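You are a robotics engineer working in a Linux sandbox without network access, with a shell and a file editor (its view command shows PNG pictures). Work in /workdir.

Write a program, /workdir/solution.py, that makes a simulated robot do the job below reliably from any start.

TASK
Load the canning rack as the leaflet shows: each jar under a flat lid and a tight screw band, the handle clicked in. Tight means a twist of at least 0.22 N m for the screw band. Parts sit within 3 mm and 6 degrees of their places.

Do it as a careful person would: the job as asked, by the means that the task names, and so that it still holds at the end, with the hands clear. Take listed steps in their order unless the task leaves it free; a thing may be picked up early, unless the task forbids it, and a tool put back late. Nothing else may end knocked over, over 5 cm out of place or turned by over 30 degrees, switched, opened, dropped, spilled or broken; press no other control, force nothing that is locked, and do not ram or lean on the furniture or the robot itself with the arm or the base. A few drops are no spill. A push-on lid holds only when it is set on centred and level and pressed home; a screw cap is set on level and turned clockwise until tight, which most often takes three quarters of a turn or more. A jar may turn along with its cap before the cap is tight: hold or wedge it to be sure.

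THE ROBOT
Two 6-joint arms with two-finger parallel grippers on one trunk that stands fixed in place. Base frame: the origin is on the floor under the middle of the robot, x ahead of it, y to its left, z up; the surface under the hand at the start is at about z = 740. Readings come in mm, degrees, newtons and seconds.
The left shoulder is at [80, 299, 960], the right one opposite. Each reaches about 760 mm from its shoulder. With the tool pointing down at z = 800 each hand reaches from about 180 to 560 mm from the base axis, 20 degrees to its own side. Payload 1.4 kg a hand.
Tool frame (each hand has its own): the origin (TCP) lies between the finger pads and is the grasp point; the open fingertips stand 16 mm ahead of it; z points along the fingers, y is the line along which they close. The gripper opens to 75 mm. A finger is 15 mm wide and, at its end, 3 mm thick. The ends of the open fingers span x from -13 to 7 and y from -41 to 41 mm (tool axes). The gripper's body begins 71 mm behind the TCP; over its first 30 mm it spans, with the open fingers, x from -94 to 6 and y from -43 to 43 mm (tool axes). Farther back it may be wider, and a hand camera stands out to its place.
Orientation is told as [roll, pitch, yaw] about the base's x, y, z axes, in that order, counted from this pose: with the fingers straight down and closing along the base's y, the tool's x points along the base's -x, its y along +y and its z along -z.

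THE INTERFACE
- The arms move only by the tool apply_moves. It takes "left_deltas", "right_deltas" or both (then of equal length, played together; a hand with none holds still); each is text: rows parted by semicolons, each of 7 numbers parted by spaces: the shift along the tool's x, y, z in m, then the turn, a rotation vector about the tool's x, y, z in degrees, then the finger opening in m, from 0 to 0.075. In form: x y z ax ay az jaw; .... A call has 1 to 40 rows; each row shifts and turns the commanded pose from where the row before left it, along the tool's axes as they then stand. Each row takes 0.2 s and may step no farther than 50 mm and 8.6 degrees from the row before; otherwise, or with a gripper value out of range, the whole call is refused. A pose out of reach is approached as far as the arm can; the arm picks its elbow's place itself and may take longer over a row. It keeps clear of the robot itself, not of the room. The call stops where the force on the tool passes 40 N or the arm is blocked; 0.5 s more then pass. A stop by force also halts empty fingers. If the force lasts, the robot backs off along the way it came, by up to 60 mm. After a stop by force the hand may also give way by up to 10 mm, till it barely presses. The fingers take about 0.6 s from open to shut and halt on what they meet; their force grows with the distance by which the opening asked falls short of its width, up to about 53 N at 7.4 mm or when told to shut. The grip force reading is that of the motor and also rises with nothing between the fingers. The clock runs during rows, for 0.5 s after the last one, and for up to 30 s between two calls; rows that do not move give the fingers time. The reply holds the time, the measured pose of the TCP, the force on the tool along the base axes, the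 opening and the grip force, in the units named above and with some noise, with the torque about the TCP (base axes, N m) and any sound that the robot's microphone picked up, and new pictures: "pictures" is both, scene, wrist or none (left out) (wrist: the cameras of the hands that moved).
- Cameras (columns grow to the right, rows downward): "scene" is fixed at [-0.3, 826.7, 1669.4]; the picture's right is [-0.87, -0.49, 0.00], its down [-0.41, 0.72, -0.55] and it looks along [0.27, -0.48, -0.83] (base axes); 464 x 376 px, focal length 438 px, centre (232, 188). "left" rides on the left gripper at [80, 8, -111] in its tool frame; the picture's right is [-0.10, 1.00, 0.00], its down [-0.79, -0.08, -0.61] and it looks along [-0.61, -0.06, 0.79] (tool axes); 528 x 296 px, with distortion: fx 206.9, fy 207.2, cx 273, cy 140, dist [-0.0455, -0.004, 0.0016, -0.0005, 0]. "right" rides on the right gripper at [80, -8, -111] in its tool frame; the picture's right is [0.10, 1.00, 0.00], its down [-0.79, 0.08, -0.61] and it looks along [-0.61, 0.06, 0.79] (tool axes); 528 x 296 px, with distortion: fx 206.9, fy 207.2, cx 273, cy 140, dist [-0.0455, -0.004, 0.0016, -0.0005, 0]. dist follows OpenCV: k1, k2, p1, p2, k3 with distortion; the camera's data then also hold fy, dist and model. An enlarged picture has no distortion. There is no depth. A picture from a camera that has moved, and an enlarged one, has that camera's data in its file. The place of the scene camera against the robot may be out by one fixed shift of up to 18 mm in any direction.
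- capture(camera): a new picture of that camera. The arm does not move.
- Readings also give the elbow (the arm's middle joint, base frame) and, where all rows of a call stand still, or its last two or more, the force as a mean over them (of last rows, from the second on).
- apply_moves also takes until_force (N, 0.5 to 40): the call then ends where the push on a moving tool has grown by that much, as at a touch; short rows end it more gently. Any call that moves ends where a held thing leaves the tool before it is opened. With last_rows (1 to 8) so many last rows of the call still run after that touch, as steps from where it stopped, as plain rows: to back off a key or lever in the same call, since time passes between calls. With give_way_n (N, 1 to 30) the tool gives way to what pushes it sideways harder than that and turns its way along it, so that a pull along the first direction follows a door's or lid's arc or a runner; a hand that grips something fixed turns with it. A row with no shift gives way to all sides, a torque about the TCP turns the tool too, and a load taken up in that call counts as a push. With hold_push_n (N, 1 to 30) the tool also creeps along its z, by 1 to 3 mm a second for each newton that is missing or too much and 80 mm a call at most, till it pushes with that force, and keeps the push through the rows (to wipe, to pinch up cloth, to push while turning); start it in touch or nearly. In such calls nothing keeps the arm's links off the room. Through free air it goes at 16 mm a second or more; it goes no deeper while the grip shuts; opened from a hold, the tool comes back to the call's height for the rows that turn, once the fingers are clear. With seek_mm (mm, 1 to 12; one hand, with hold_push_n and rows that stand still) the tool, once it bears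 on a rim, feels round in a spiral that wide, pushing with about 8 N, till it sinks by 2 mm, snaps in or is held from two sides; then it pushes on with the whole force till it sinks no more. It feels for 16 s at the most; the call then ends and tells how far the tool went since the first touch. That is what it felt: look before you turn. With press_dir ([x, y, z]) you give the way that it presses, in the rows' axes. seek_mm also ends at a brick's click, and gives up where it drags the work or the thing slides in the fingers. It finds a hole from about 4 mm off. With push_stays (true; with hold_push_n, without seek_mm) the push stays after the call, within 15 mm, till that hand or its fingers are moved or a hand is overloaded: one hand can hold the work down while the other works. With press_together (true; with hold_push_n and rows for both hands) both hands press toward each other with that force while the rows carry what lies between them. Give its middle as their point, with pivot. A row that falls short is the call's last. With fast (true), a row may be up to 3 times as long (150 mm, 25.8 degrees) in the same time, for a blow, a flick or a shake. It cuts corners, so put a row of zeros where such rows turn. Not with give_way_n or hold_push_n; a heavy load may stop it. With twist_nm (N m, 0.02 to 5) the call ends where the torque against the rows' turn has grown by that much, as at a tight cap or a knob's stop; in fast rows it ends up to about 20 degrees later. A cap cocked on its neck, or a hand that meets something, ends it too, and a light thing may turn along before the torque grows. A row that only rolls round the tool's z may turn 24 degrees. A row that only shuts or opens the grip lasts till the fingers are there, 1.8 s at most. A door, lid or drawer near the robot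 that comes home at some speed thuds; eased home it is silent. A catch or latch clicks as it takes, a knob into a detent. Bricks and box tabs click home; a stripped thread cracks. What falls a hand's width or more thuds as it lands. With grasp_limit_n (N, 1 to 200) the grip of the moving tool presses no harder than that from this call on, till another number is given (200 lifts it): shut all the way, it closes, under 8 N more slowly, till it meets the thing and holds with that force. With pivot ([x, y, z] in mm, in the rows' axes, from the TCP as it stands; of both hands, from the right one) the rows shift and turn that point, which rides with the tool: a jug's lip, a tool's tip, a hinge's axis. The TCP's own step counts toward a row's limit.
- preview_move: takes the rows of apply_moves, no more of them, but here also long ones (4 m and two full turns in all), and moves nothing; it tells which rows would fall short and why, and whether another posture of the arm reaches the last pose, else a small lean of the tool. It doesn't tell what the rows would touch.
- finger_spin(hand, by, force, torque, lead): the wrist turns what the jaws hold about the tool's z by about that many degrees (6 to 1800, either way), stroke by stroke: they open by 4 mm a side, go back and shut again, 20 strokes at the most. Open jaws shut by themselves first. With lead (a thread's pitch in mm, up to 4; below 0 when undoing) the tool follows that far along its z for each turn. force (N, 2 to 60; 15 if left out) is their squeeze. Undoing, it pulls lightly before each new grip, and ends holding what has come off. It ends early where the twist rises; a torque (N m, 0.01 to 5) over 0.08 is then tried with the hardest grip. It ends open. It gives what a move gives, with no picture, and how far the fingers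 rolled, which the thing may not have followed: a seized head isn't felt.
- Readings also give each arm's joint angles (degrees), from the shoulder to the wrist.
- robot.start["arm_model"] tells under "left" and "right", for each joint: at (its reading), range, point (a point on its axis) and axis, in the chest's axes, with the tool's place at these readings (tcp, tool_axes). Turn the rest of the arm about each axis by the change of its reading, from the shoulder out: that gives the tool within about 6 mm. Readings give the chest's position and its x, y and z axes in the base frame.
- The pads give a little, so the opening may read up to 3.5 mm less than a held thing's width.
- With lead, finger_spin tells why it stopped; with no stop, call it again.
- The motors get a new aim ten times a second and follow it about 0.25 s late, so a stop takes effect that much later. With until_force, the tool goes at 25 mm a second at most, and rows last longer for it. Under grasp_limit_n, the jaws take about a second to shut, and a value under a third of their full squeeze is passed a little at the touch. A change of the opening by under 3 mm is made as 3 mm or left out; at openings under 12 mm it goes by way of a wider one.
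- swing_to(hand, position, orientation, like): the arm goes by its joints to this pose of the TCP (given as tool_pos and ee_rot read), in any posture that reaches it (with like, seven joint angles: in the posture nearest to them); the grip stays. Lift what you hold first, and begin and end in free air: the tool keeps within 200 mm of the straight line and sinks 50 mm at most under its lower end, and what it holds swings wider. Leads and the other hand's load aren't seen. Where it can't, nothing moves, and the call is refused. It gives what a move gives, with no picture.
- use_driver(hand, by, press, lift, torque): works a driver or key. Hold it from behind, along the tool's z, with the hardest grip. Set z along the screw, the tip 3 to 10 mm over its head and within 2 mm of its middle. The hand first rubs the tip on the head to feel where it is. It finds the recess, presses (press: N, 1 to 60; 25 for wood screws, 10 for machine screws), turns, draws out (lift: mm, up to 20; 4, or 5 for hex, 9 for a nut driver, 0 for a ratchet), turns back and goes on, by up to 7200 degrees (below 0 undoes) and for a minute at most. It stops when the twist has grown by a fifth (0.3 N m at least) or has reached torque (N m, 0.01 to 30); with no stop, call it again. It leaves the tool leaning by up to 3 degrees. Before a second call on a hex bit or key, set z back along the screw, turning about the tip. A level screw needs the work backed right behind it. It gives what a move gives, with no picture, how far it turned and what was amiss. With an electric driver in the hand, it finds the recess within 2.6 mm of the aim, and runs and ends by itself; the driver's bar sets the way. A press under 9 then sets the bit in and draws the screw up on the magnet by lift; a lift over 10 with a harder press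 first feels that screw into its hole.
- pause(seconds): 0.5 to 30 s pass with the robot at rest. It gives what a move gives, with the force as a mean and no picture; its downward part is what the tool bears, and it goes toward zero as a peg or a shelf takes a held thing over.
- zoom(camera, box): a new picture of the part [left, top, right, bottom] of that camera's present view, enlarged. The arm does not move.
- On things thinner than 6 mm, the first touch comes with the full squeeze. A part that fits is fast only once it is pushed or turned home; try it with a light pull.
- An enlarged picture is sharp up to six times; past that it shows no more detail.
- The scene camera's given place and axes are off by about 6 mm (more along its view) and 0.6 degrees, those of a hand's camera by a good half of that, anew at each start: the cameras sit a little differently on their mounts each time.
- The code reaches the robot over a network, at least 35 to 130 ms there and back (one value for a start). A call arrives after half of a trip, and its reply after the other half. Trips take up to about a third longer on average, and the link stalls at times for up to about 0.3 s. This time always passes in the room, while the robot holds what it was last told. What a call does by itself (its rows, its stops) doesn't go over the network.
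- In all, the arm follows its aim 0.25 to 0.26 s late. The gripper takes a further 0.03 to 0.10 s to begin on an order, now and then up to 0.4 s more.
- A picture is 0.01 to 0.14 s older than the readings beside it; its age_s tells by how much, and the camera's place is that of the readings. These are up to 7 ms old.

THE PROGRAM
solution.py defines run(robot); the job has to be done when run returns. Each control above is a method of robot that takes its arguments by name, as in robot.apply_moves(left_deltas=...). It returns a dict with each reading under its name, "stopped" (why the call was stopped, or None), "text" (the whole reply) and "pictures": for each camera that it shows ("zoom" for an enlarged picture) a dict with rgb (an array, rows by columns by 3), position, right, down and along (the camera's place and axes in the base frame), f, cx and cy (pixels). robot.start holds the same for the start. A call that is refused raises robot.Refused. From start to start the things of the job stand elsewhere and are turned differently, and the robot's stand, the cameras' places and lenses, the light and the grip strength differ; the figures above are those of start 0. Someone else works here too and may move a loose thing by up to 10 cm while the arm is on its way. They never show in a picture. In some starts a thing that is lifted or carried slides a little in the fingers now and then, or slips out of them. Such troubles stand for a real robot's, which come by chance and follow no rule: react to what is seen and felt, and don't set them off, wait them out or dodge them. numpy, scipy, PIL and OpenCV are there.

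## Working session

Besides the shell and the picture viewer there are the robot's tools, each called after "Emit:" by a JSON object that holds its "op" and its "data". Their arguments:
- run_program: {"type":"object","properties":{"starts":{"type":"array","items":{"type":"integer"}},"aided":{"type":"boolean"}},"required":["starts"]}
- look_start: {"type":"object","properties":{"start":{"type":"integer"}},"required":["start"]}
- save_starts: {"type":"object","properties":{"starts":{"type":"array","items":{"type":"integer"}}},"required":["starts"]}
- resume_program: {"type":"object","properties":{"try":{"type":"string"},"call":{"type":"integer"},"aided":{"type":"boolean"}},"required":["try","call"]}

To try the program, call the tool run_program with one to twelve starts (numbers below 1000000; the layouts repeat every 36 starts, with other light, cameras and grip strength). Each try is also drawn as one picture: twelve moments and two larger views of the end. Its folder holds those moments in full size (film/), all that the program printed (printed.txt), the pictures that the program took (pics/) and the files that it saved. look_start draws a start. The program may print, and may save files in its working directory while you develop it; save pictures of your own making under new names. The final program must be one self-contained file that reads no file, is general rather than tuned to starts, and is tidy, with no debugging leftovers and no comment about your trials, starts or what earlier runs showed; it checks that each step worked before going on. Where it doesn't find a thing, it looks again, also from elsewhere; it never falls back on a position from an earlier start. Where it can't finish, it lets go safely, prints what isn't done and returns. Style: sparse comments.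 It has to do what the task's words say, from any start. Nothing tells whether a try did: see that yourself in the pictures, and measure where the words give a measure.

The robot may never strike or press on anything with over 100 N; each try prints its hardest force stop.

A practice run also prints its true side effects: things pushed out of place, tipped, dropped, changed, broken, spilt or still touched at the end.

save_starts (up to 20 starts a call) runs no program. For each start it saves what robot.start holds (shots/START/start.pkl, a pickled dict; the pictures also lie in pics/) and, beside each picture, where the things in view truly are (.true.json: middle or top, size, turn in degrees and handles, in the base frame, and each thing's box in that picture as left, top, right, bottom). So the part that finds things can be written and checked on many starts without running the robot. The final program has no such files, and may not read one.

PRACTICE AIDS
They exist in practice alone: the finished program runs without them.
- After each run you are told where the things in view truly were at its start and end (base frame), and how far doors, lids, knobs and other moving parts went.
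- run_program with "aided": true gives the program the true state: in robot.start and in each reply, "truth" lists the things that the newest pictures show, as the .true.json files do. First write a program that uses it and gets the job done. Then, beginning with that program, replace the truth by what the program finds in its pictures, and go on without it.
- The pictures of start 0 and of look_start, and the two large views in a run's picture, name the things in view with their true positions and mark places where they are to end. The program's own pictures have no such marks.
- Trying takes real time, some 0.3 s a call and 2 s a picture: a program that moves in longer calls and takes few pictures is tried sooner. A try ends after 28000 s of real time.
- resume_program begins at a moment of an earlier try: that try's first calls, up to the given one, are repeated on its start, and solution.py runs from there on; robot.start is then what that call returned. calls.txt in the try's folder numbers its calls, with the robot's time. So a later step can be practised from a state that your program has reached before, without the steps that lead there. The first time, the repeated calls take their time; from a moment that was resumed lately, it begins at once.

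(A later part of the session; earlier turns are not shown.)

```bash
cd /workdir/dev; sed -n 1,420p m_work.py
```

```text
# ---------------------------------------------------------------- taking and putting down

@dataclass
class Hold:
    """A thing in the hand: the middle of its top and its axis in the tool's axes, and where and how it was taken."""
    kind: str
    top: np.ndarray
    axis: np.ndarray
    origin: np.ndarray
    taken: np.ndarray
    failures: int = 0

    @property
    def tilt(self):
        """The hand's tilt that holds it upright."""
        return float(np.degrees(np.arctan2(-self.axis[0], -self.axis[2])))

    @property
    def foot(self):
        return self.top - HEIGHT[self.kind] * self.axis


class Handling(Table):
    """Finds loose things, takes them and moves them about on the boards."""

    def __init__(self, robot):
        super().__init__(robot)
        self.hold = None

    def locate(self, arm, kind, guess, within=16, depth=6.0, axis=UP):
        """Top and axis of a thing that should be near the guess."""
        reach = RADIUS[kind] + within + 4
        view = arm.look(guess + circle(reach, 4), guess + circle(reach, -40 if kind == "handle" else -10))
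        if kind == "handle":
            merit, centre = measure_knob(view, guess, within, depth)
            self.log("locate", kind, centre, merit)  #D
            return (view.onto(centre, (centre[2] + KNOB_TOP) / 2), UP) if merit > 0.45 else None
        return identify(view, kind, guess, within, depth, axis)

    def holding(self, arm, kind):
        low, high = GRIP_WIDTH[kind]
        return low < arm.width < high

    def release(self, arm, opening=75.0):
        arm.load, arm.held, self.hold = 0.0, arm.held[:0], None
        arm.grip(opening)

    def close_on(self, arm, thing, kind, top, axis):
        """Shuts the fingers on a thing whose top and axis are given, and lifts it."""
        arm.grip(0.0)
        self.log("width", arm.width)  #D
        if not self.holding(arm, kind):
            raise Failed(f"the fingers missed the {kind}")
        self.things.remove(thing)
        if kind == "lid" and abs(top[2] - LEVEL[kind]) < 8:
            self.things.append(Thing("post", top - 3 * UP))
        if abs(top[2] - LEVEL.get(kind, 0) - 2) < 6 and thing.lean < 3:
            self.spots.append(top)
        p, axes = arm.pose()
        origin, top, axis = top, (top - p) @ axes * [1, 0, 1], axis @ axes * [1, 0, 1]
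        self.hold = Hold(kind, top, axis / np.linalg.norm(axis), origin, axes)
        arm.load = {"jar": 2.5, "handle": 0.7}.get(kind, 0.0)
        arm.held = top + solid(kind) @ levelling(self.hold.axis)
        arm.rise(45 if kind == "handle" else 32, 10.0)

    def grasp(self, arm, thing, tilts):
        if thing.lean < 5:
            return self.stance(arm, thing.kind, thing.place, tilts)
        return self.stance(arm, thing.kind, thing.place, [t for t in tilts if t + thing.lean < 47], across=thing.axis * [1, 1, 0])

    def pick(self, arm, thing, tilts):
        """Looks at a thing from close by and takes it, if it is there."""
        kind = thing.kind
        above, within = GRIP_DEPTH[kind] + 30, 22 if kind == "handle" else 16
        arm.jaw = 75.0
        for _ in range(3):
            plan = self.grasp(arm, thing, tilts)
            if plan is None:
                return
            axes, top = tool(*plan[1:]), grip_point(kind, plan[2])
            self.travel(arm, thing.place + above * UP - axes @ top, axes)
            found = self.locate(arm, kind, thing.place, within, axis=thing.axis)
            if found is None:
                self.aim_at(arm, thing.place, 0, 0, 190, thing.place[2] + 60)
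                found = self.locate(arm, kind, thing.place, within + 8)
                if found is None:
                    return self.look_about(arm, thing)
                self.travel(arm, found[0] + above * UP - axes @ top, axes)
            same = flat(found[0] - thing.place) < 10 and (thing.lean > 5 or lean_of(found[1]) < 5)
            thing.place, thing.axis, thing.merit = *found, max(thing.merit, 0.9)
            if same:
                break
        self.log("pick", arm.hand, kind, thing.place, plan)  #D
        place = thing.place + GRIP_DEPTH[kind] * (UP - thing.axis)
        arm.jaw = OPENING[kind]
        for _ in range(3):
            arm.settle(place + (GRIP_DEPTH[kind] + 7) * UP, top, axes, 2.5, 6.0, 20.0)
            arm.settle(place, top, axes, 1.5, 4.0 if GRIP_DEPTH[kind] > 20 else 2.5)
            error = arm.point(top) - place
            self.log("at", error, arm.q[2])  #D
            if flat(error) < 5 and -7 < error[2] < max(3.5, GRIP_DEPTH[kind] / 4):
                return self.close_on(arm, thing, kind, thing.place, thing.axis)
        self.awkward.append((place, *plan[1:]))
        raise Failed(f"the fingers do not get round the {kind}")

    def look_about(self, arm, missing):
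        """Searches from higher up where a thing has gone; what shows at its old place is trusted less."""
        self.things.remove(missing)
        self.misses.append(missing)
        self.aim_at(arm, missing.place, 0, 0, 260, 960)
        self.scan(arm.look(), (missing.kind,))

    def check_hold(self, arm, view):
        """Measures anew how the thing sits in the fingers; tells whether it showed."""
        hold, (p, axes) = self.hold, arm.pose()
        if not self.holding(arm, hold.kind):
            raise Failed(f"the {hold.kind} has slipped out")
        centre, own, share = measure(view, hold.kind, p + axes @ hold.top, 10, 4.0, levelling(axes @ hold.axis).T)
        if hold.kind == "jar":
            fits = [fit_round(view, "jar", centre, 4.0, 3.0, rot(lean * axes[:, 1]) @ own) for lean in (0, -4, 4, -8, 8)]
            centre, own, share = max(fits, key=lambda fit: fit[2])
        self.log("hold", hold.top, (centre - p) @ axes, share, rotvec(own))  #D
        sight = (centre - view.p) / np.linalg.norm(centre - view.p)
        if abs(sight @ axes @ hold.axis) < 0.38:
            # seen nearly edge on, an outline tells little of its distance
            centre = centre - sight * (sight @ (centre - arm.point(hold.top)))
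        seen = share > (0.8 if hold.kind == "jar" else 0.55) and abs((centre - p) @ axes[:, 1]) < 3
        if seen:
            hold.top, hold.axis = (centre - p) @ axes, own[:, 2] @ axes
        return seen

    def put_down(self, arm, places):
        """Stands the held thing with its top at the first of these places that suits, or else where it was taken."""
        hold = self.hold
        plans = ((place, self.stance(arm, hold.kind, place, [hold.tilt], top=hold.top)) for place in places)
        place, axes = next(((place, tool(*plan[1:])) for place, plan in plans if plan), (hold.origin, hold.taken))
        self.travel(arm, place + 35 * UP - axes @ hold.top, axes)
        arm.settle(place + 8 * UP, hold.top, axes, 1.0 if hold.kind == "lid" else 4.0, 5.0)
        arm.move(place - {"lid": 1, "band": 3}.get(hold.kind, 6) * UP - axes @ hold.top, axes, 4.0, 1)
        self.log("put down", hold.kind, place, arm.point(hold.top) - place)  #D
        self.things = [t for t in self.things if t.kind != "post" or flat(t.place - place) > 10]
        self.things.append(Thing(hold.kind, at_height(arm.point(hold.top), place[2]), 2.0))
        arm.move(arm.pose()[0], wait=0)
        self.release(arm, OPENING[hold.kind])
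        arm.rise(GRIP_DEPTH[hold.kind] + 25)

    def resting_places(self):
        """Where the top of the held thing could stand, those nearest to the left arm first."""
        kind, origin = self.hold.kind, self.hold.origin
        if kind == "handle":
            return [origin]
        if kind == "lid":
            return sorted((t.place + 3 * UP for t in self.loose("post")), key=self.left.distance)
        return [spot + HEIGHT[kind] * UP for spot in self.free_spots(origin)]

    def find(self, kind):
        """The loose things of a kind; the table is searched if none is known."""
        views = {"jar": JAR_VIEWS, "handle": JAR_VIEWS, "lid": LID_VIEWS, "band": LID_VIEWS[:4] + FAR_VIEWS}[kind]
        kinds = ("jar", "lying") if kind == "jar" else (kind,)

        def any_of(least):
            return lambda: any(t.merit > least for k in kinds for t in self.loose(k))

        self.search(views, kinds, any_of(0.45))
        self.search(views, kinds, any_of(0), True)
        self.search(LID_VIEWS[:4] + JAR_VIEWS[:4], kinds, any_of(0))
        if not any_of(0)():
            raise Failed(f"no {kind} is to be seen")
        return [t for k in kinds for t in self.loose(k)]

    def suits(self, kind, target):
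        """Whether what is held can be taken to the target as it is."""
        hold = self.hold
        fit = hold.kind == kind and self.working is self.left and (hold.failures < 2 or kind == "handle")
        return fit and self.placing(kind, target, hold.tilt, hold.top) is not None

    def carrying_tilts(self, kind, target, margin):
        leans = {t: plan[1] for t in TILTS for plan in [self.placing(kind, target, t, margins=[margin])] if plan}
        return [t for t in leans if leans[t] != HOOK_LEANS[1]] or list(leans)

    def fetch(self, kind, target):
        """Takes a thing of a kind in a way that suits the target; brings it nearer first if need be."""
        left, possible = self.left, next(filter(None, (self.carrying_tilts(kind, target, m) for m in (4.5, 2.0, -1.0))), [])
        easy = self.carrying_tilts(kind, target, 7.0)
        for attempt in range(10):
            if self.hold and self.suits(kind, target):
                return
            # lids are set on best by a hand that is not steeply tilted
            tilts = [t for t in possible if kind != "lid" or attempt > 3 or t <= max(34, possible[0])]
            roomy = [t for t in easy if t in tilts]
            if self.hold:
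                places = self.resting_places()
                self.put_down(self.working, itertools.chain((p for p in places if self.stance(left, kind, p, tilts)), places))
            things = self.find(kind)
            sure = [t for t in things if t.merit > 0.45] or things
            upright = sorted((t for t in sure if t.kind == kind), key=lambda t: 20 * t.lean - left.distance(t.place))
            direct = next(((t, some) for t in upright for some in (roomy, tilts) if self.grasp(left, t, some)), None)
            options = [] if direct else [(plan[0], t, arm) for t in upright for arm in (left, self.right)
                                         for plan in [self.grasp(arm, t, TILTS)] if plan]
            if direct:
                self.pick(left, *direct)
            elif options:
                _, thing, arm = min(options, key=lambda option: option[0])
                self.pick(arm, thing, TILTS)
            elif upright:
                self.draw_nearer(*min(itertools.product((left, self.right), upright), key=lambda o: o[0].distance(o[1].place)))
            else:
                self.stand_up(max(sure, key=lambda t: t.merit))
        raise Failed(f"no {kind} could be brought within reach")

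    def draw_nearer(self, arm, thing):
        """Drags a band that no hand can grip a little way, slantwise to the boards' edges, with the shut fingertips inside it."""
        heading, tips = arm.heading(thing.place), np.array([0, 0, 15.5])
        away = polar(1, heading + np.clip(2 * heading, -45, 45))
        self.aim_at(arm, thing.place, 0, 20, 230, 860)
        found = self.locate(arm, thing.kind, thing.place, 20)
        if found is None:
            return self.look_about(arm, thing)
        expected, (thing.place, thing.axis) = thing.place, found
        if flat(thing.place - expected) > 8:
            return
        start = thing.place - 6 * (away + UP)
        poses = (tool(heading, tilt) @ rz(roll) for tilt in range(40, 66, 3) for roll in (0, 70, -70))
        axes = next((a for a in poses if arm.reaches(start - a @ tips, a) and arm.reaches(start + 30 * UP - a @ tips, a, 0)
                     and self.gap(arm, [(start - a @ tips, a)], self.obstacles(thing.place), 0.0) > 3), None)
        if thing.kind != "band" or axes is None:
            raise Failed(f"a {thing.kind} is out of reach")
        self.log("draw nearer", arm.hand, thing.place)  #D
        arm.jaw = 0.0
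        self.travel(arm, start + 30 * UP - axes @ tips, axes)
        arm.settle(start + 12 * UP, tips, axes, 2.0, 4.0)
        arm.settle(start, tips, axes, 3.0, 2.0)
        arm.move(start - 32 * away - axes @ tips, axes, 5.0, 1, -2 * UP)
        arm.move(arm.pose()[0] + 6 * away + 40 * UP, axes, 10.0, 0)
        arm.jaw, thing.place, thing.axis = 75.0, thing.place - 24 * away, UP

    def lying_grips(self, arm, middle, mouth, lenient=True):
        """Ways to take a jar on its side, the easiest first: cost, the tool's pose, and whether it can then be stood up."""
        obstacles, grips = self.obstacles(middle), []
        skews = [(0, 0)] + [(s, r) for s in (0, 12, -12, 22, -22) for r in (0, 10, -10) if s or r] * lenient
        for (skew, roll), back, tilt, along in itertools.product(skews, (0, 1), range(-40, 51, 5), (6, -12)[:1 + lenient]):
            axes = rot(polar(roll, mouth)) @ tool(mouth + 180 * back + skew, tilt)
            p = middle + polar(along, mouth) - axes @ [-3, 0, 2]
            if arm.reaches(p, axes) and arm.reaches(p + 20 * UP, axes, 0):
                gap = self.gap(arm, [(p, axes), (p + 25 * UP, axes)], obstacles, 75.0, False)
                stands = -45 <= (tilt - 90 if back else tilt + 90) <= 55 and not roll and along > 0
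                if gap > 0:
                    cost = abs(skew) + abs(roll) - 0.5 * along + 0.2 * abs(tilt - 15) + 2 * max(0, 8 - gap) - 40 * stands
                    grips.append((cost, p, axes, stands))
        return sorted(grips, key=lambda grip: grip[0])

    def stand_up(self, thing):
        """Stands a lying jar on the board, or first lays it where the hand can do that."""
        arm = self.left
        arm.jaw = 75.0
        for _ in range(2):
            self.aim_at(arm, thing.place, 0, 0, 200, 880)
            view = arm.look(thing.place + circle(75, 30), thing.place + circle(75, -28))
            merit, middle, mouth = measure_lying(view, thing.place, 21)
            self.log("lying", merit, middle, mouth)  #D
            if merit < 0.4:
                return self.look_about(arm, thing)
            moved, thing.place = flat(middle - thing.place), middle
            if moved < 15:
                break
        grips = self.lying_grips(arm, middle, mouth)
        if not grips:
            raise Failed("the lying jar is out of reach")
        _, p, axes, stands = grips[0]
        self.log("lying grip", grips[0][0], rotvec(axes @ DOWN), stands)  #D
        self.travel(arm, p + 65 * UP, axes)
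        arm.settle(p + 38 * UP, np.zeros(3), axes, 2.0, 6.0, 20.0)
        arm.settle(p, np.zeros(3), axes, 2.0, 3.0)
        self.close_on(arm, thing, "jar", middle + polar(37, mouth), polar(1, mouth))
        if stands:
            self.put_down(arm, self.resting_places())
        else:
            self.lay_down(arm)

    def lay_down(self, arm):
        """Lays the held jar where, and turned so that, it can be taken for standing up."""
        hold, axes = self.hold, arm.pose()[1]
        options, centre, across = [], hold.top - 37 * hold.axis, bearing(axes[:, 1])
        level = rz(90 - across) @ levelling(np.cross(axes[:, 1], polar(1, across + 90))) @ axes
        for spot, turn in itertools.product(self.free_spots(hold.origin, 55)[:8], range(-90, 91, 15)):
            axes = rz(arm.heading(spot) + turn) @ level
            p, mouth = spot + 28 * UP - axes @ centre, bearing(axes @ hold.axis)
            if arm.reaches(p, axes) and self.gap(arm, [(p, axes)], self.obstacles(), 75.0, False) > 3:
                count = sum(g[3] for d in (-12, 0, 12) for g in self.lying_grips(arm, spot + 28 * UP, mouth + d, False))
                options.append((count, p, axes))
        count, p, axes = max(options, key=lambda option: option[0], default=[0] * 3)
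        if not count:
            raise Failed("no room to turn the lying jar")
        self.log("lay down", count, p)  #D
        self.travel(arm, p + 35 * UP, axes)
        arm.move(p + 8 * UP, axes)
        arm.move(p - 5 * UP, axes, 4.0, 1)
        arm.move(arm.pose()[0], wait=1)
        self.things.append(Thing("lying", at_height(arm.point(centre), BOARD + 28), 2.0))
        self.release(arm)
        arm.rise(60)

    def survey_jars(self):
        self.forget("jar", "lying", "handle")
        self.search(JAR_VIEWS[:4], ("jar", "handle"), lambda: False)
        self.search(JAR_VIEWS[4:], ("jar", "handle"), lambda: self.loose("handle"))

    def recover(self):
        """Gets the hand into free air, and looks for what it may have lost."""
        arm, hold = self.working, self.hold
        if hold:
            arm.grip(0.0)
        if hold and self.holding(arm, hold.kind):
            hold.failures += 1
            return arm.rise(50)
        if hold and hold.kind == "jar" and arm.width > 40:
            # it has slid down and hangs by its neck
            hold.top, arm.held = hold.top - 18 * hold.axis, arm.held - 18 * hold.axis
            arm.rise(50)
            return self.put_down(arm, [])
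        last_seen = arm.pose()[0]
        self.release(arm)
        arm.rise(60)
        if hold and hold.kind in ("jar", "handle"):
            self.survey_jars()
        elif hold:
            self.levels["lid"] = [LEVEL["lid"]] + [BOARD + 2] * (hold.kind == "lid" or len(self.levels["lid"]) > 1)
            for place in (hold.origin, last_seen):
                self.aim_at(arm, at_height(place, BOARD), 0, 0, 240, 930)
                self.scan(arm.look(), (hold.kind,))


# ---------------------------------------------------------------- the job

class Job(Handling):
    def __init__(self, robot):
        super().__init__(robot)
        self.prepared = self.handle_in = False
        self.reseated = [0] * 6

    def prepare(self):
        self.left.resync()
        self.right.resync()
        self.calibrate_left()
        self.calibrate_right()
        self.survey_jars()
        self.prepared = True

    def approach(self, target, ahead, above):
        """Carries the held thing to where the camera sees the target past it."""
        hold = self.hold
        plan = self.placing(hold.kind, target, hold.tilt, hold.top)
        if plan is None:
            raise Failed(f"the {hold.kind} can't reach its place as it is held")
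        axes = tool(plan[0], hold.tilt)
        offset = -axes @ [ahead, 0, above]
        self.travel(self.left, target + at_height(offset, max(offset[2], 0.9 * above)) - axes @ hold.top, axes)
        return axes

    def load_jar(self, k):
        arm = self.left
        self.fetch("jar", self.ring(k, JAR_TOP))
        hold = self.hold
        for shift in ([0, 0], [0, 0], [3.5, 0], [-3.5, 0], [0, 3], [0, -3], [7, 0], [-7, 0]):
            axes = self.approach(self.ring(k, JAR_TOP), 20, 95)
            self.check_hold(arm, arm.look(arm.point(hold.top) + circle(38)))
            if not self.track(self.rack_view(arm).without(arm.point(hold.top) + 1.05 * solid("jar"), *self.standing())):
                self.find_rack()
                axes = self.approach(self.ring(k, JAR_TOP), 0, 95)
            axes = levelling(axes @ hold.axis) @ axes
            foot, ring = hold.foot, self.ring(k, RING_TOP) + rz(bearing(axes[:, 1]) - 90) @ [*shift, 0]
            if any(self.stage):
                arm.settle(ring + 52 * UP, foot, axes, 5.0, 9.0, 20.0)
            arm.settle(ring + 7 * UP, foot, axes, 0.8, 3.5, 15.0)
            self.log("over ring", arm.point(foot) - ring)  #D
            arm.move(ring - 14 * UP - axes @ foot, axes, 5.0, 2)
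            self.log("in ring", arm.point(foot) - ring)  #D
            if arm.point(foot)[2] < ring[2] - 7:
                break
            arm.rise(30)
        else:
            raise Failed("the jar does not go into its ring")
        arm.move(self.ring(k, PLATE - 4) - axes @ foot, axes, 6.0, 2)
        self.log("down", arm.point(foot) - self.ring(k, PLATE))  #D
        self.stage[k] = JAR
        self.release(arm)
        arm.rise(60, wait=3)
        found = self.locate(arm, "jar", self.ring(k, JAR_TOP), 8, 3.0)
        if found is None or flat(found[0] - self.ring(k, 0)) > 8:
            self.review(k)

    def over_jar(self, k, below):
        """Carries a lid or band over a jar; gives the top and axis of what is below, and the hand's axes that hold it level."""
        arm, hold = self.left, self.hold
        for attempt in range(3):
            guess = self.ring(k, LID_TOP if below == "lid" else JAR_TOP)
            axes = self.approach(self.ring(k, BAND_SET if below == "lid" else JAR_TOP), 28 + 8 * attempt, 46)
            view = arm.look(arm.point(hold.top) + circle(34), guess + circle(40), guess + circle(40, -10))
            seen = self.check_hold(arm, view)
            if attempt and abs(hold.axis[1]) > 0.1:
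                hold.failures += 1
                raise Failed(f"the {hold.kind} sits askew in the fingers")
            if not (seen or attempt) or lean_of(axes @ hold.axis) > 6:
                continue
            found = identify(view.without(arm.point(hold.top) + 1.03 * solid(hold.kind)), below, guess, 12, 3.0)
            if found:
                return *found, levelling(axes @ hold.axis) @ axes
            self.find_rack()
        self.review(k)
        raise Failed(f"the {hold.kind} can't be lined up with its jar")

    def load_lid(self, k):
        """Lets a lid fall the last few millimetres, so that the fingers keep clear of the jar's neck."""
        arm = self.left
        self.fetch("lid", self.ring(k, JAR_TOP))
        hold = self.hold
        mouth, _, axes = self.over_jar(k, "jar")
        tips = max(hold.axis @ (hold.top - [x, 0, 15.5]) for x in (-6, 5))
        rest = mouth + (max(HEIGHT["lid"], tips) + 1.5) * UP
        arm.move(rest + 7 * UP - axes @ hold.top, axes, 15.0, 0)
```

```bash
cd /workdir/dev; sed -n 420,830p m_work.py
```

```text
        arm.move(rest + 7 * UP - axes @ hold.top, axes, 15.0, 0)
        arm.settle(rest, hold.top, axes, 0.8, 2.0)
        self.log("lid at", tips, arm.point(hold.top) - rest, arm.q[2])  #D
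        if not self.holding(arm, "lid"):
            raise Failed("the lid has slipped out")
        self.stage[k] = ASKEW
        self.release(arm, OPENING["lid"])
        arm.jaw = 75.0
        arm.rise(35, 10.0, 3)
        self.seat_lid(k, 2.2)

    def seat_lid(self, k, first_limit=0.0):
        """Sees that a lid lies level on its jar; if not, pinches it and the neck together, which centres it."""
        arm = self.left
        for limit in (first_limit, 2.3, 2.8, 3.3, 3.3):
            guess = self.ring(k, LID_TOP)
            if np.linalg.norm(arm.point(grip_point("lid", 10)) - guess - 42 * UP) > 25:
                plan = self.stance(arm, "lid", guess, TILTS)
                self.travel(arm, guess + 42 * UP - tool(*plan[1:]) @ grip_point("lid", plan[2]), tool(*plan[1:]))
            found = self.locate(arm, "lid", guess, 14, 3.0)
            if found is None:
                self.review(k)
                raise Failed("the lid does not show on its jar")
            top, axis = found
            self.log("lid off", top - guess, lean_of(axis), self.true("flat", top), self.true("jelly", top))  #D
            if lean_of(axis) < limit and flat(top - guess) < 7:
                self.stage[k] = LID
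                return
            way = bearing(top - guess if lean_of(axis) < 2 else -axis)
            place = at_height(top - polar(1.5, way), guess[2] - 2)
            plan = self.stance(arm, "lid", place, TILTS, across=polar(1, way + 90))
            if plan is None:
                break
            axes, held = tool(*plan[1:]), grip_point("lid", plan[2])
            self.travel(arm, place + 22 * UP - axes @ held, axes)
            arm.jaw = OPENING["lid"]
            arm.settle(place, held, axes, 1.2, 2.0)
            self.log("pinch", wrap(plan[1] + 90 - way, 180), plan[2], arm.point(held) - place)  #D
            arm.grip(46.5)
            self.log("  width", arm.width)  #D
            arm.grip(OPENING["lid"])
            arm.jaw = 75.0
            arm.rise(42, 10.0, 3)
        raise Failed("the lid stays askew on its jar")

    def load_band(self, k):
        arm = self.left
        self.fetch("band", self.ring(k, BAND_SET))
        for shift in ([0, 0], [0, 0], [0, 2], [0, -2], [2.5, 0], [-3, 0]):
            lid, axis, axes = self.over_jar(k, "lid")
            self.log("target lid", lid - self.ring(k, LID_TOP), lean_of(axis), self.true("flat", lid))  #D
            if lean_of(axis) > 4.4 + self.reseated[k] or flat(lid - self.ring(k, 0)) > 8:
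                self.stage[k] = ASKEW
                self.reseated[k] += 1
                return
            self.hook_band(lid, axes, shift)
            if self.band_is_on(lid):
                break
        else:
            raise Failed("the band does not go over its lid")
        arm.move(arm.pose()[0], wait=0)
        self.stage[k], top = BAND, arm.point(self.hold.top)
        self.release(arm, OPENING["band"])
        self.screw(k, top)

    def hook_band(self, lid, axes, shift):
        """Hooks the band's low side over the lid, draws it back till it bears there, and lets it down level."""
        arm, foot, obstacles = self.left, self.hold.foot, self.obstacles(lid)

        def pose(way, along, depth, lean):
            leaning = rot(polar(lean, way + 90)) @ axes
            return lid + rz(way) @ [shift[0] + along, shift[1], -depth] - leaning @ foot, leaning

        def merit(lean):
            poses = [pose(ahead, 0, depth, lean) for depth in (-10, 5)]
            return min(self.gap(arm, poses, obstacles, arm.width, False), 2) - 9 * sum(not arm.reaches(*p, -2) for p in poses)

        ahead = bearing(axes[:, 1]) - 90
        lean = max(HOOK_LEANS, key=merit)
        way, lean = ahead + 180 * (lean < 0), abs(lean)
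        p, leaning = pose(way, 0.5, -10, lean)
        arm.move(p, leaning, 15.0, 2)
        above = p + leaning @ foot + 10 * (arm.arc(foot) - UP)
        if not arm.trim(above, foot, 0.9, 3.0, 4) and flat(arm.point(foot) - above) > 3:
            return
        arm.lower(foot, lid[2] - 3, 2.0)
        self.log("hook", way - ahead, self.hold.tilt, (arm.point(foot) - lid) @ rz(way), arm.q[2])  #D
        arm.follow([pose(way, along, 4, lean) for along in (-1.5, -3.5, -5.5)], 1, -polar(0.8, way, 2.5))
        drawn = (arm.point(foot) - lid) @ rz(way) - [*shift, 0]
        self.log("  drawn", drawn)  #D
        if drawn[2] > 2:
            return
        path = [pose(way, drawn[0] - 0.5, depth, lean) for depth, lean in ((5, 8), (6.5, 5), (8, 2), (9, 0))]
        arm.follow(path, 1, -polar(0.6, way, 3.0))
        self.log("  level", (arm.point(foot) - lid) @ rz(way))  #D
        if arm.point(foot)[2] > lid[2] - 4.5:
            arm.wiggle(1.0, 4.0)
            self.log("  wiggled", (arm.point(foot) - lid) @ rz(way))  #D

    def band_is_on(self, lid):
        """Whether the held band has got down to the thread; in doubt it is lifted, to see if the jar comes along."""
        arm, hold = self.left, self.hold
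        seen = self.check_hold(arm, arm.look(arm.point(hold.top) + circle(36)))
        p, axes = arm.pose()
        depth = lid[2] - arm.point(hold.foot)[2]
        self.log("  depth", depth, lean_of(axes @ hold.axis), self.peek(lid))  #D
        if depth < 2 or (seen and depth > 4.3 and lean_of(axes @ hold.axis) < 5):
            return depth >= 2
        arm.move(p + 25 * UP, axes, 6.0, 3)
        view = arm.look(lid + circle(36), lid + circle(36, 30)).without(arm.point(hold.top) + solid("band"))
        shown = view.free(view.project(lid + circle(22, 0, 12))).sum()
        tone = ring_tones(view, lid, np.eye(3), 16, 19, 22)
        self.log("  lifted", shown, tone, self.peek(lid))  #D
        if shown >= 3 and tone[2] > 0.3 and tone[1] < 0.7 * tone[2]:
            return False
        arm.move(p, axes, 6.0, 1, -3 * UP)
        return True

    def check_band(self, k, guess):
        found = self.locate(self.left, "band", guess, 10, 5.0)
        if found is None:
            self.left.rise(35)
            self.review(k)
            raise Failed("the band does not show on its jar")
        return found[0]

    def band_pose(self, place, yaw, tilt, roll, top):
        """The tool's pose when it holds a band whose jar leans in its ring, standing on the edge of its foot."""
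        lean, a = rot(polar(roll, yaw)), np.radians(abs(roll))
        along = place[2] - self.plate - (29.5 - 28 * np.sin(a)) / np.cos(a)
        axes = lean @ tool(yaw, tilt)
        return at_height(place, self.plate + 29.5) + along * lean[:, 2] - axes @ top, axes

    def stroke_range(self, place, tilt, roll, margin):
        """The yaws between which the hand can turn a band, also with the jar leaning sideways by roll."""
        arm, obstacles, runs = self.left, self.obstacles(place), [[]]

        def clear(yaw, roll):
            pose = self.band_pose(place, yaw, tilt, roll, grip_point("band", tilt))
            return arm.reaches(*pose, margin) and self.gap(arm, [pose], obstacles, 55 if roll else 66, False) >= 3 + margin

        for yaw in arm.heading(place) + np.arange(95, -96, -5):
            if all(clear(yaw, r) for r in {0.0, roll}):
                runs[-1].append(yaw)
            else:
                runs.append([])
        longest = max(runs, key=len) or [arm.heading(place)]
        return longest[0], longest[-1]

    def stroke_plan(self, place, rolls, longest, tilt_cost):
        """Tilt, roll, and first and last yaw of the best stroke; the margins shrink where there is little room."""
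        for margin in (3.0, 1.0, -1.0):
            plans = [(min(a - b, longest), tilt, roll, (a + b) / 2)
                     for tilt in TILTS for roll in rolls for a, b in [self.stroke_range(place, tilt, roll, margin)]]
            span, tilt, roll, middle = max(plans, key=lambda plan: (plan[0] > 40, plan[0] - tilt_cost * abs(plan[1] - 5)))
            if span > 40:
                break
        return tilt, roll, middle + span / 2, middle - span / 2

    def swivel(self, place, yaw, tilt):
        """Turns the open hand about a band."""
        arm, top = self.left, grip_point("band", tilt)
        poses = arm.line((arm.point(top), arm.pose()[1]), (place, tool(yaw, tilt)), 12, 8.0)
        arm.follow([(p - axes @ top, axes) for p, axes in poses], 0)
        arm.anchor()

    def surround(self, k, place, yaw, tilt):
        """Brings the open fingers round a band on its jar; gives where its top truly is."""
        arm, top, axes = self.left, grip_point("band", tilt), tool(yaw, tilt)
        if np.linalg.norm(arm.point(top) - place) < 14:
            self.swivel(place, yaw, tilt)
        else:
            arm.jaw = 75.0
            self.travel(arm, place + 35 * UP - axes @ top, axes)
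        return self.check_band(k, place)

    def take_band(self, place, yaw, tilt):
        """Grips a band on its jar; gives where its top lies in the tool's axes."""
        arm, top = self.left, grip_point("band", tilt)
        if np.linalg.norm(arm.point(top) - place) > 7 or abs(rotvec(arm.pose()[1] @ tool(yaw, tilt).T)).max() > 5:
            self.swivel(place, yaw, tilt)
        arm.trim(place, top, 1.3, 2.0, 3)
        self.log("regrip", arm.point(top) - place)  #D
        arm.grip(0.0)
        if not self.holding(arm, "band"):
            raise Failed("the fingers missed the band on its jar")
        p, axes = arm.pose()
        return (place - p) @ axes * [1, 0, 1]

    def screw(self, k, place=None):
        """Turns a band down its thread stroke by stroke, till it sinks no more, and then tight."""
        arm, seat = self.left, self.ring(k, BAND_TOP)
        tilt, _, start, end = self.stroke_plan(seat, [0.0], 190, 1.5)
        place = seat + 3 * UP if place is None else place
        sinking, heights, resisted = THREAD_PITCH * (start - end) / 360, [], 0
        self.log("strokes", tilt, start - end)  #D
        for _ in range(4 + int(1000 / max(start - end, 45))):
            place = self.surround(k, place, start, tilt)
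            heights.append(place[2])
            descent = max(heights) - place[2]
            self.log("band height", place[2] - seat[2], descent)  #D
            if len(heights) > 1 and heights[-2] - heights[-1] < 0.35 * sinking:
                tight = self.tighten(k, place)
                resisted += tight
                # a wedged thread can resist before it is run down, so the descent has to bear the twist out
                if tight and (descent > 0.8 * THREAD_PITCH or resisted == 3):
                    self.stage[k] = TIGHT
                    return
                place = self.surround(k, place, start, tilt)
            top = self.take_band(place, start, tilt)
            place = place - np.clip(THREAD_PITCH - descent, 0, sinking) * UP
            yaws = np.linspace(start, end, int((start - end) / 7.5) + 2)[1:]
            arm.follow([self.band_pose(place, yaw, tilt, 0, top) for yaw in yaws], 1, arm.push(12))
            self.log("stroke", arm.point(top) - place, self.twist(top))  #D
            arm.move(arm.pose()[0], wait=0)
            self.release(arm, OPENING["band"])
        raise Failed("the band does not go down its thread")

    def twist(self, top):
        """The torque that the hand feels about the band."""
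        reply, axes = self.left.reply, self.left.pose()[1]
        return np.array(reply["left_torque"]) - np.cross(axes @ top, reply["left_force"]) / 1000

    def tighten(self, k, place):
        """Wedges the jar by leaning it in its ring, so that it can't turn along, and twists the band."""
        arm = self.left
        tilt, roll, start, end = self.stroke_plan(place, [16.0, -16.0], 80, 0.5)
        way, step = np.sign(roll), np.clip((start - end - 22) / 9, 2, 4)
        self.log("wedge plan", tilt, way, start - end)  #D
        top = self.take_band(place, start, tilt)
        self.log("before", self.peek(place))  #D
        yaw, moment, twist, push = start - 10, 0.0, 0.0, arm.push(12)
        arm.follow([self.band_pose(place, start - 10 * t, tilt, 13 * way * t, top) for t in np.linspace(0.2, 1, 5)], 1, push)
        while twist < TWIST and yaw > end + 12:
            axis = arm.pose()[1] @ (UP @ tool(0, tilt))
            roll, moment, yaw = way * np.clip(lean_of(axis) + 1, 14, 19), min(moment + 0.15, 0.75), yaw - step
            arm.follow([self.band_pose(place, y, tilt, roll, top) for y in (yaw + step / 2, yaw)], 1, push, polar(way * moment, yaw))
            twist = self.twist(top) @ axis
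            self.log("wedge", yaw - start, lean_of(axis), twist, self.peek(place))  #D
        arm.follow([self.band_pose(place, yaw - 12 * t * t, tilt, 13 * way * (1 - t), top) for t in np.linspace(0.1, 1, 7)], 1, -5 * UP)
        arm.move(place - tool(yaw - 14, tilt) @ top, tool(yaw - 14, tilt), wait=1)
        self.release(arm, OPENING["band"])
        if twist < TWIST:
            return False
        arm.jaw = 75.0
        arm.rise(40, 12.0, 3)
        found = self.locate(arm, "band", place, 12)
        self.log("tight", found and (found[0] - self.ring(k, BAND_TOP), lean_of(found[1])), self.peek(place))  #D
        return bool(found and lean_of(found[1]) < 4 and found[0][2] < self.ring(k, BAND_TOP)[2] + 3.5)

    def find_socket(self, yaw):
        """Looks past the held rod for the hole in the middle of the rack."""
        arm, hold = self.left, self.hold
        for attempt, (aside, steepest) in enumerate(((16, 29), (-24, 29), (28, 18), (-12, 8))):
            tilt = min(hold.tilt, steepest)
            axes = tool(yaw, tilt)
            self.travel(arm, self.socket() + rz(yaw) @ [min(20 - 4 * tilt, 0), aside, 240] - axes @ hold.top, axes)
            self.track(self.rack_view(arm, 125).without(*self.standing()))
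            hole = measure_socket(arm.look(self.socket() + circle(24)), self.socket())
            self.log("socket", hole is not None and hole - self.socket())  #D
            if hole is not None:
                return hole
            if attempt == 1:
                self.find_rack()
        self.find_rack()
        return self.socket()

    def push_home(self, hole, tip, axes):
        """Lets the rod down to the socket's catch, then pushes ever harder till it is heard to snap in."""
        arm = self.left
        spot = at_height((arm.point(tip) + hole) / 2, hole[2])
        arm.move(spot - 20 * UP - axes @ tip, axes, 4.0, 2, -2 * UP)
        self.log("down", arm.point(tip) - hole, arm.snapped)  #D
        for force in (7, 11, 14, 17, 21, 26):
            if arm.snapped or flat(arm.point(tip) - hole) > 20:
                break
            arm.follow([(spot - depth * UP - axes @ tip, axes) for depth in (22, 23)], 2, -force * UP)
            self.log("push", force, arm.point(tip) - hole, arm.snapped)  #D
        arm.move(at_height(spot, arm.point(tip)[2]) - axes @ tip, axes, wait=1)

    def check_rod(self, yaw):
        """Measures anew where the held rod points; how far ahead is told well only by its end."""
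        arm, hold = self.left, self.hold
        tip = arm.point(hold.foot)
        view = arm.look(tip + circle(24, -8), tip + circle(24, 98))
        seen, share = measure_rod(view, arm.point(hold.top), tip)
        shift = (seen - tip) @ rz(yaw)
        self.log("rod", hold.tilt, shift, share, view.free(view.project(seen - 8 * UP)))  #D
        if share > 0.6:
            shift[0] *= 1 if abs(shift[0]) > 8 or view.free(view.project(seen - 8 * UP)) else 0.3
            line = hold.top - hold.foot - rz(yaw) @ shift @ arm.pose()[1]
            hold.axis = line / np.linalg.norm(line)

    def load_handle(self):
        arm = self.left
        self.fetch("handle", self.socket() + 170 * UP)
        hold, level = self.hold, None
        yaw = self.placing("handle", self.socket() + 170 * UP, hold.tilt, hold.top)[0]
        hole, axes = self.find_socket(yaw), tool(yaw, hold.tilt)
        self.travel(arm, hole + 28 * UP - axes @ hold.foot, axes)
        self.check_rod(yaw)
        tip, axes, arm.snapped = hold.foot, levelling(axes @ hold.axis) @ axes, False
        shifts = sorted(lattice(2.2, 8.8, 2.2, 0), key=lambda s: np.hypot(s[0] + 0.5, 2.8 * s[1]))
        for shift in shifts[:1] + shifts[:19]:
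            spot = hole + rz(yaw) @ shift + (level or 0) * UP
            off = arm.land(spot, tip, axes, 5.0 if level else 10.0, 0.5, 2.5) + spot - hole
            arm.wiggle(1.5, 7.0)
            depth = (arm.point(tip) - hole)[2]
            self.log("land", shift, off @ rz(yaw), depth)  #D
            if depth < min(level or 0, off[2]) - 4 or depth < -9:
                self.push_home(hole, tip, axes)
                break
            level = level or off[2]
        if not arm.snapped:
            raise Failed("the handle does not go into its socket")
        self.leave_handle()

    def leave_handle(self):
        self.handle_in = True
        self.things.append(Thing("handle", at_height(self.rack, KNOB_TOP)))
        self.release(self.left)
        self.left.rise(60)

    def review(self, k):
        """Looks what a ring holds, and takes that as its stage; where nothing can be made out, the stage stays."""
        arm, seen, known = self.left, [], min(self.stage[k], BAND)
        self.find_rack()
        for yaw in (0, 45, -45):
            top = self.ring(k, JAR_TOP)
            self.aim_at(arm, top, yaw, 0, 200, JAR_TOP + (110 if self.hold else 50))
            view = arm.look(top + circle(48, 8), self.ring(k, PLATE) + circle(30))
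            for stage, kind, z in ((BAND, "band", BAND_TOP + 3), (LID, "lid", LID_TOP), (JAR, "jar", JAR_TOP)):
                found = identify(view, kind, self.ring(k, z), 10, 4.0)
                if found and coloured_like(view, kind, found[0], levelling(found[1]).T):
                    seen.append(stage)
            spots = dark_spots(view, top, 30)
            if len(spots) and (flat(spots[:, None] - rack_holes(self.rack)[12 + 3 * k:][:3]).min(0) < 3.5).all():
                seen.append(EMPTY)
            if seen and max(seen) >= known:
                break
        self.log("review", k, self.stage[k], seen)  #D
        if seen and max(seen) != known:
            self.stage[k] = ASKEW if max(seen) == LID else max(seen)

    def step(self):
        """Does the next thing that the leaflet asks for; far rings come before near ones."""
        if not self.prepared:
            return self.prepare()
        k = min(range(6), key=lambda k: (PHASE[self.stage[k]], -self.stage[k], -self.left.distance(self.ring(k, 0))))
        self.save(); self.log("==", k, self.stage)  #D
        if self.stage[k] == TIGHT:
            return self.load_handle()
        if self.hold and self.stage[k] in (ASKEW, BAND):
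            self.put_down(self.working, self.resting_places())
        (self.load_jar, self.load_lid, self.seat_lid, self.load_band, self.screw)[self.stage[k]](k)

    def work(self):
        """Goes on step by step; gives the reason if it gets no further."""
        best, troubles = 0, 0
        while not self.handle_in:
            try:
                self.step()
                reason = "the steps do not hold"
            except (Failed, self.left.robot.Refused) as trouble:
                reason = str(trouble)
                self.log("TROUBLE", reason)  #D
                if self.hold and self.hold.kind == "handle" and self.left.snapped:
                    self.attempt(self.leave_handle)
                else:
                    self.attempt(self.recover)
            progress = sum(self.stage) + self.prepared
            best, troubles = max(best, progress), 0 if progress > best else troubles + 1
            if troubles > 7:
                return reason

    def attempt(self, action):
        try:
            action()
        except (Failed, self.left.robot.Refused) as trouble:
            self.log("TROUBLE in", action.__name__, trouble)  #D
            return False
        return True

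    def withdraw(self):
        """Puts down what is still held and takes the hand clear."""
        arm = self.working
        if self.hold:
            self.attempt(lambda: self.put_down(arm, self.resting_places()))
        if arm.jaw < 75:
            self.attempt(lambda: self.release(arm))
        self.attempt(lambda: self.park(arm))

    def missing(self):
        counts = [(sum(s < stage for s in self.stage), what) for stage, what in
                  ((JAR, "jars to load"), (LID, "lids to set on"), (TIGHT, "bands to screw tight"))]
        return [f"{n} {what}" for n, what in counts if n] + ["the handle to click in"] * (not self.handle_in)


def run(robot):
    job = Job(robot)
    job = begin(robot)  #D
    reason = job.work()
    job.withdraw()
    job.log("end", job.stage, job.handle_in)  #D
    if not job.handle_in:
        print(f"Not done, as {reason}. Still left: {', '.join(job.missing())}.")
```

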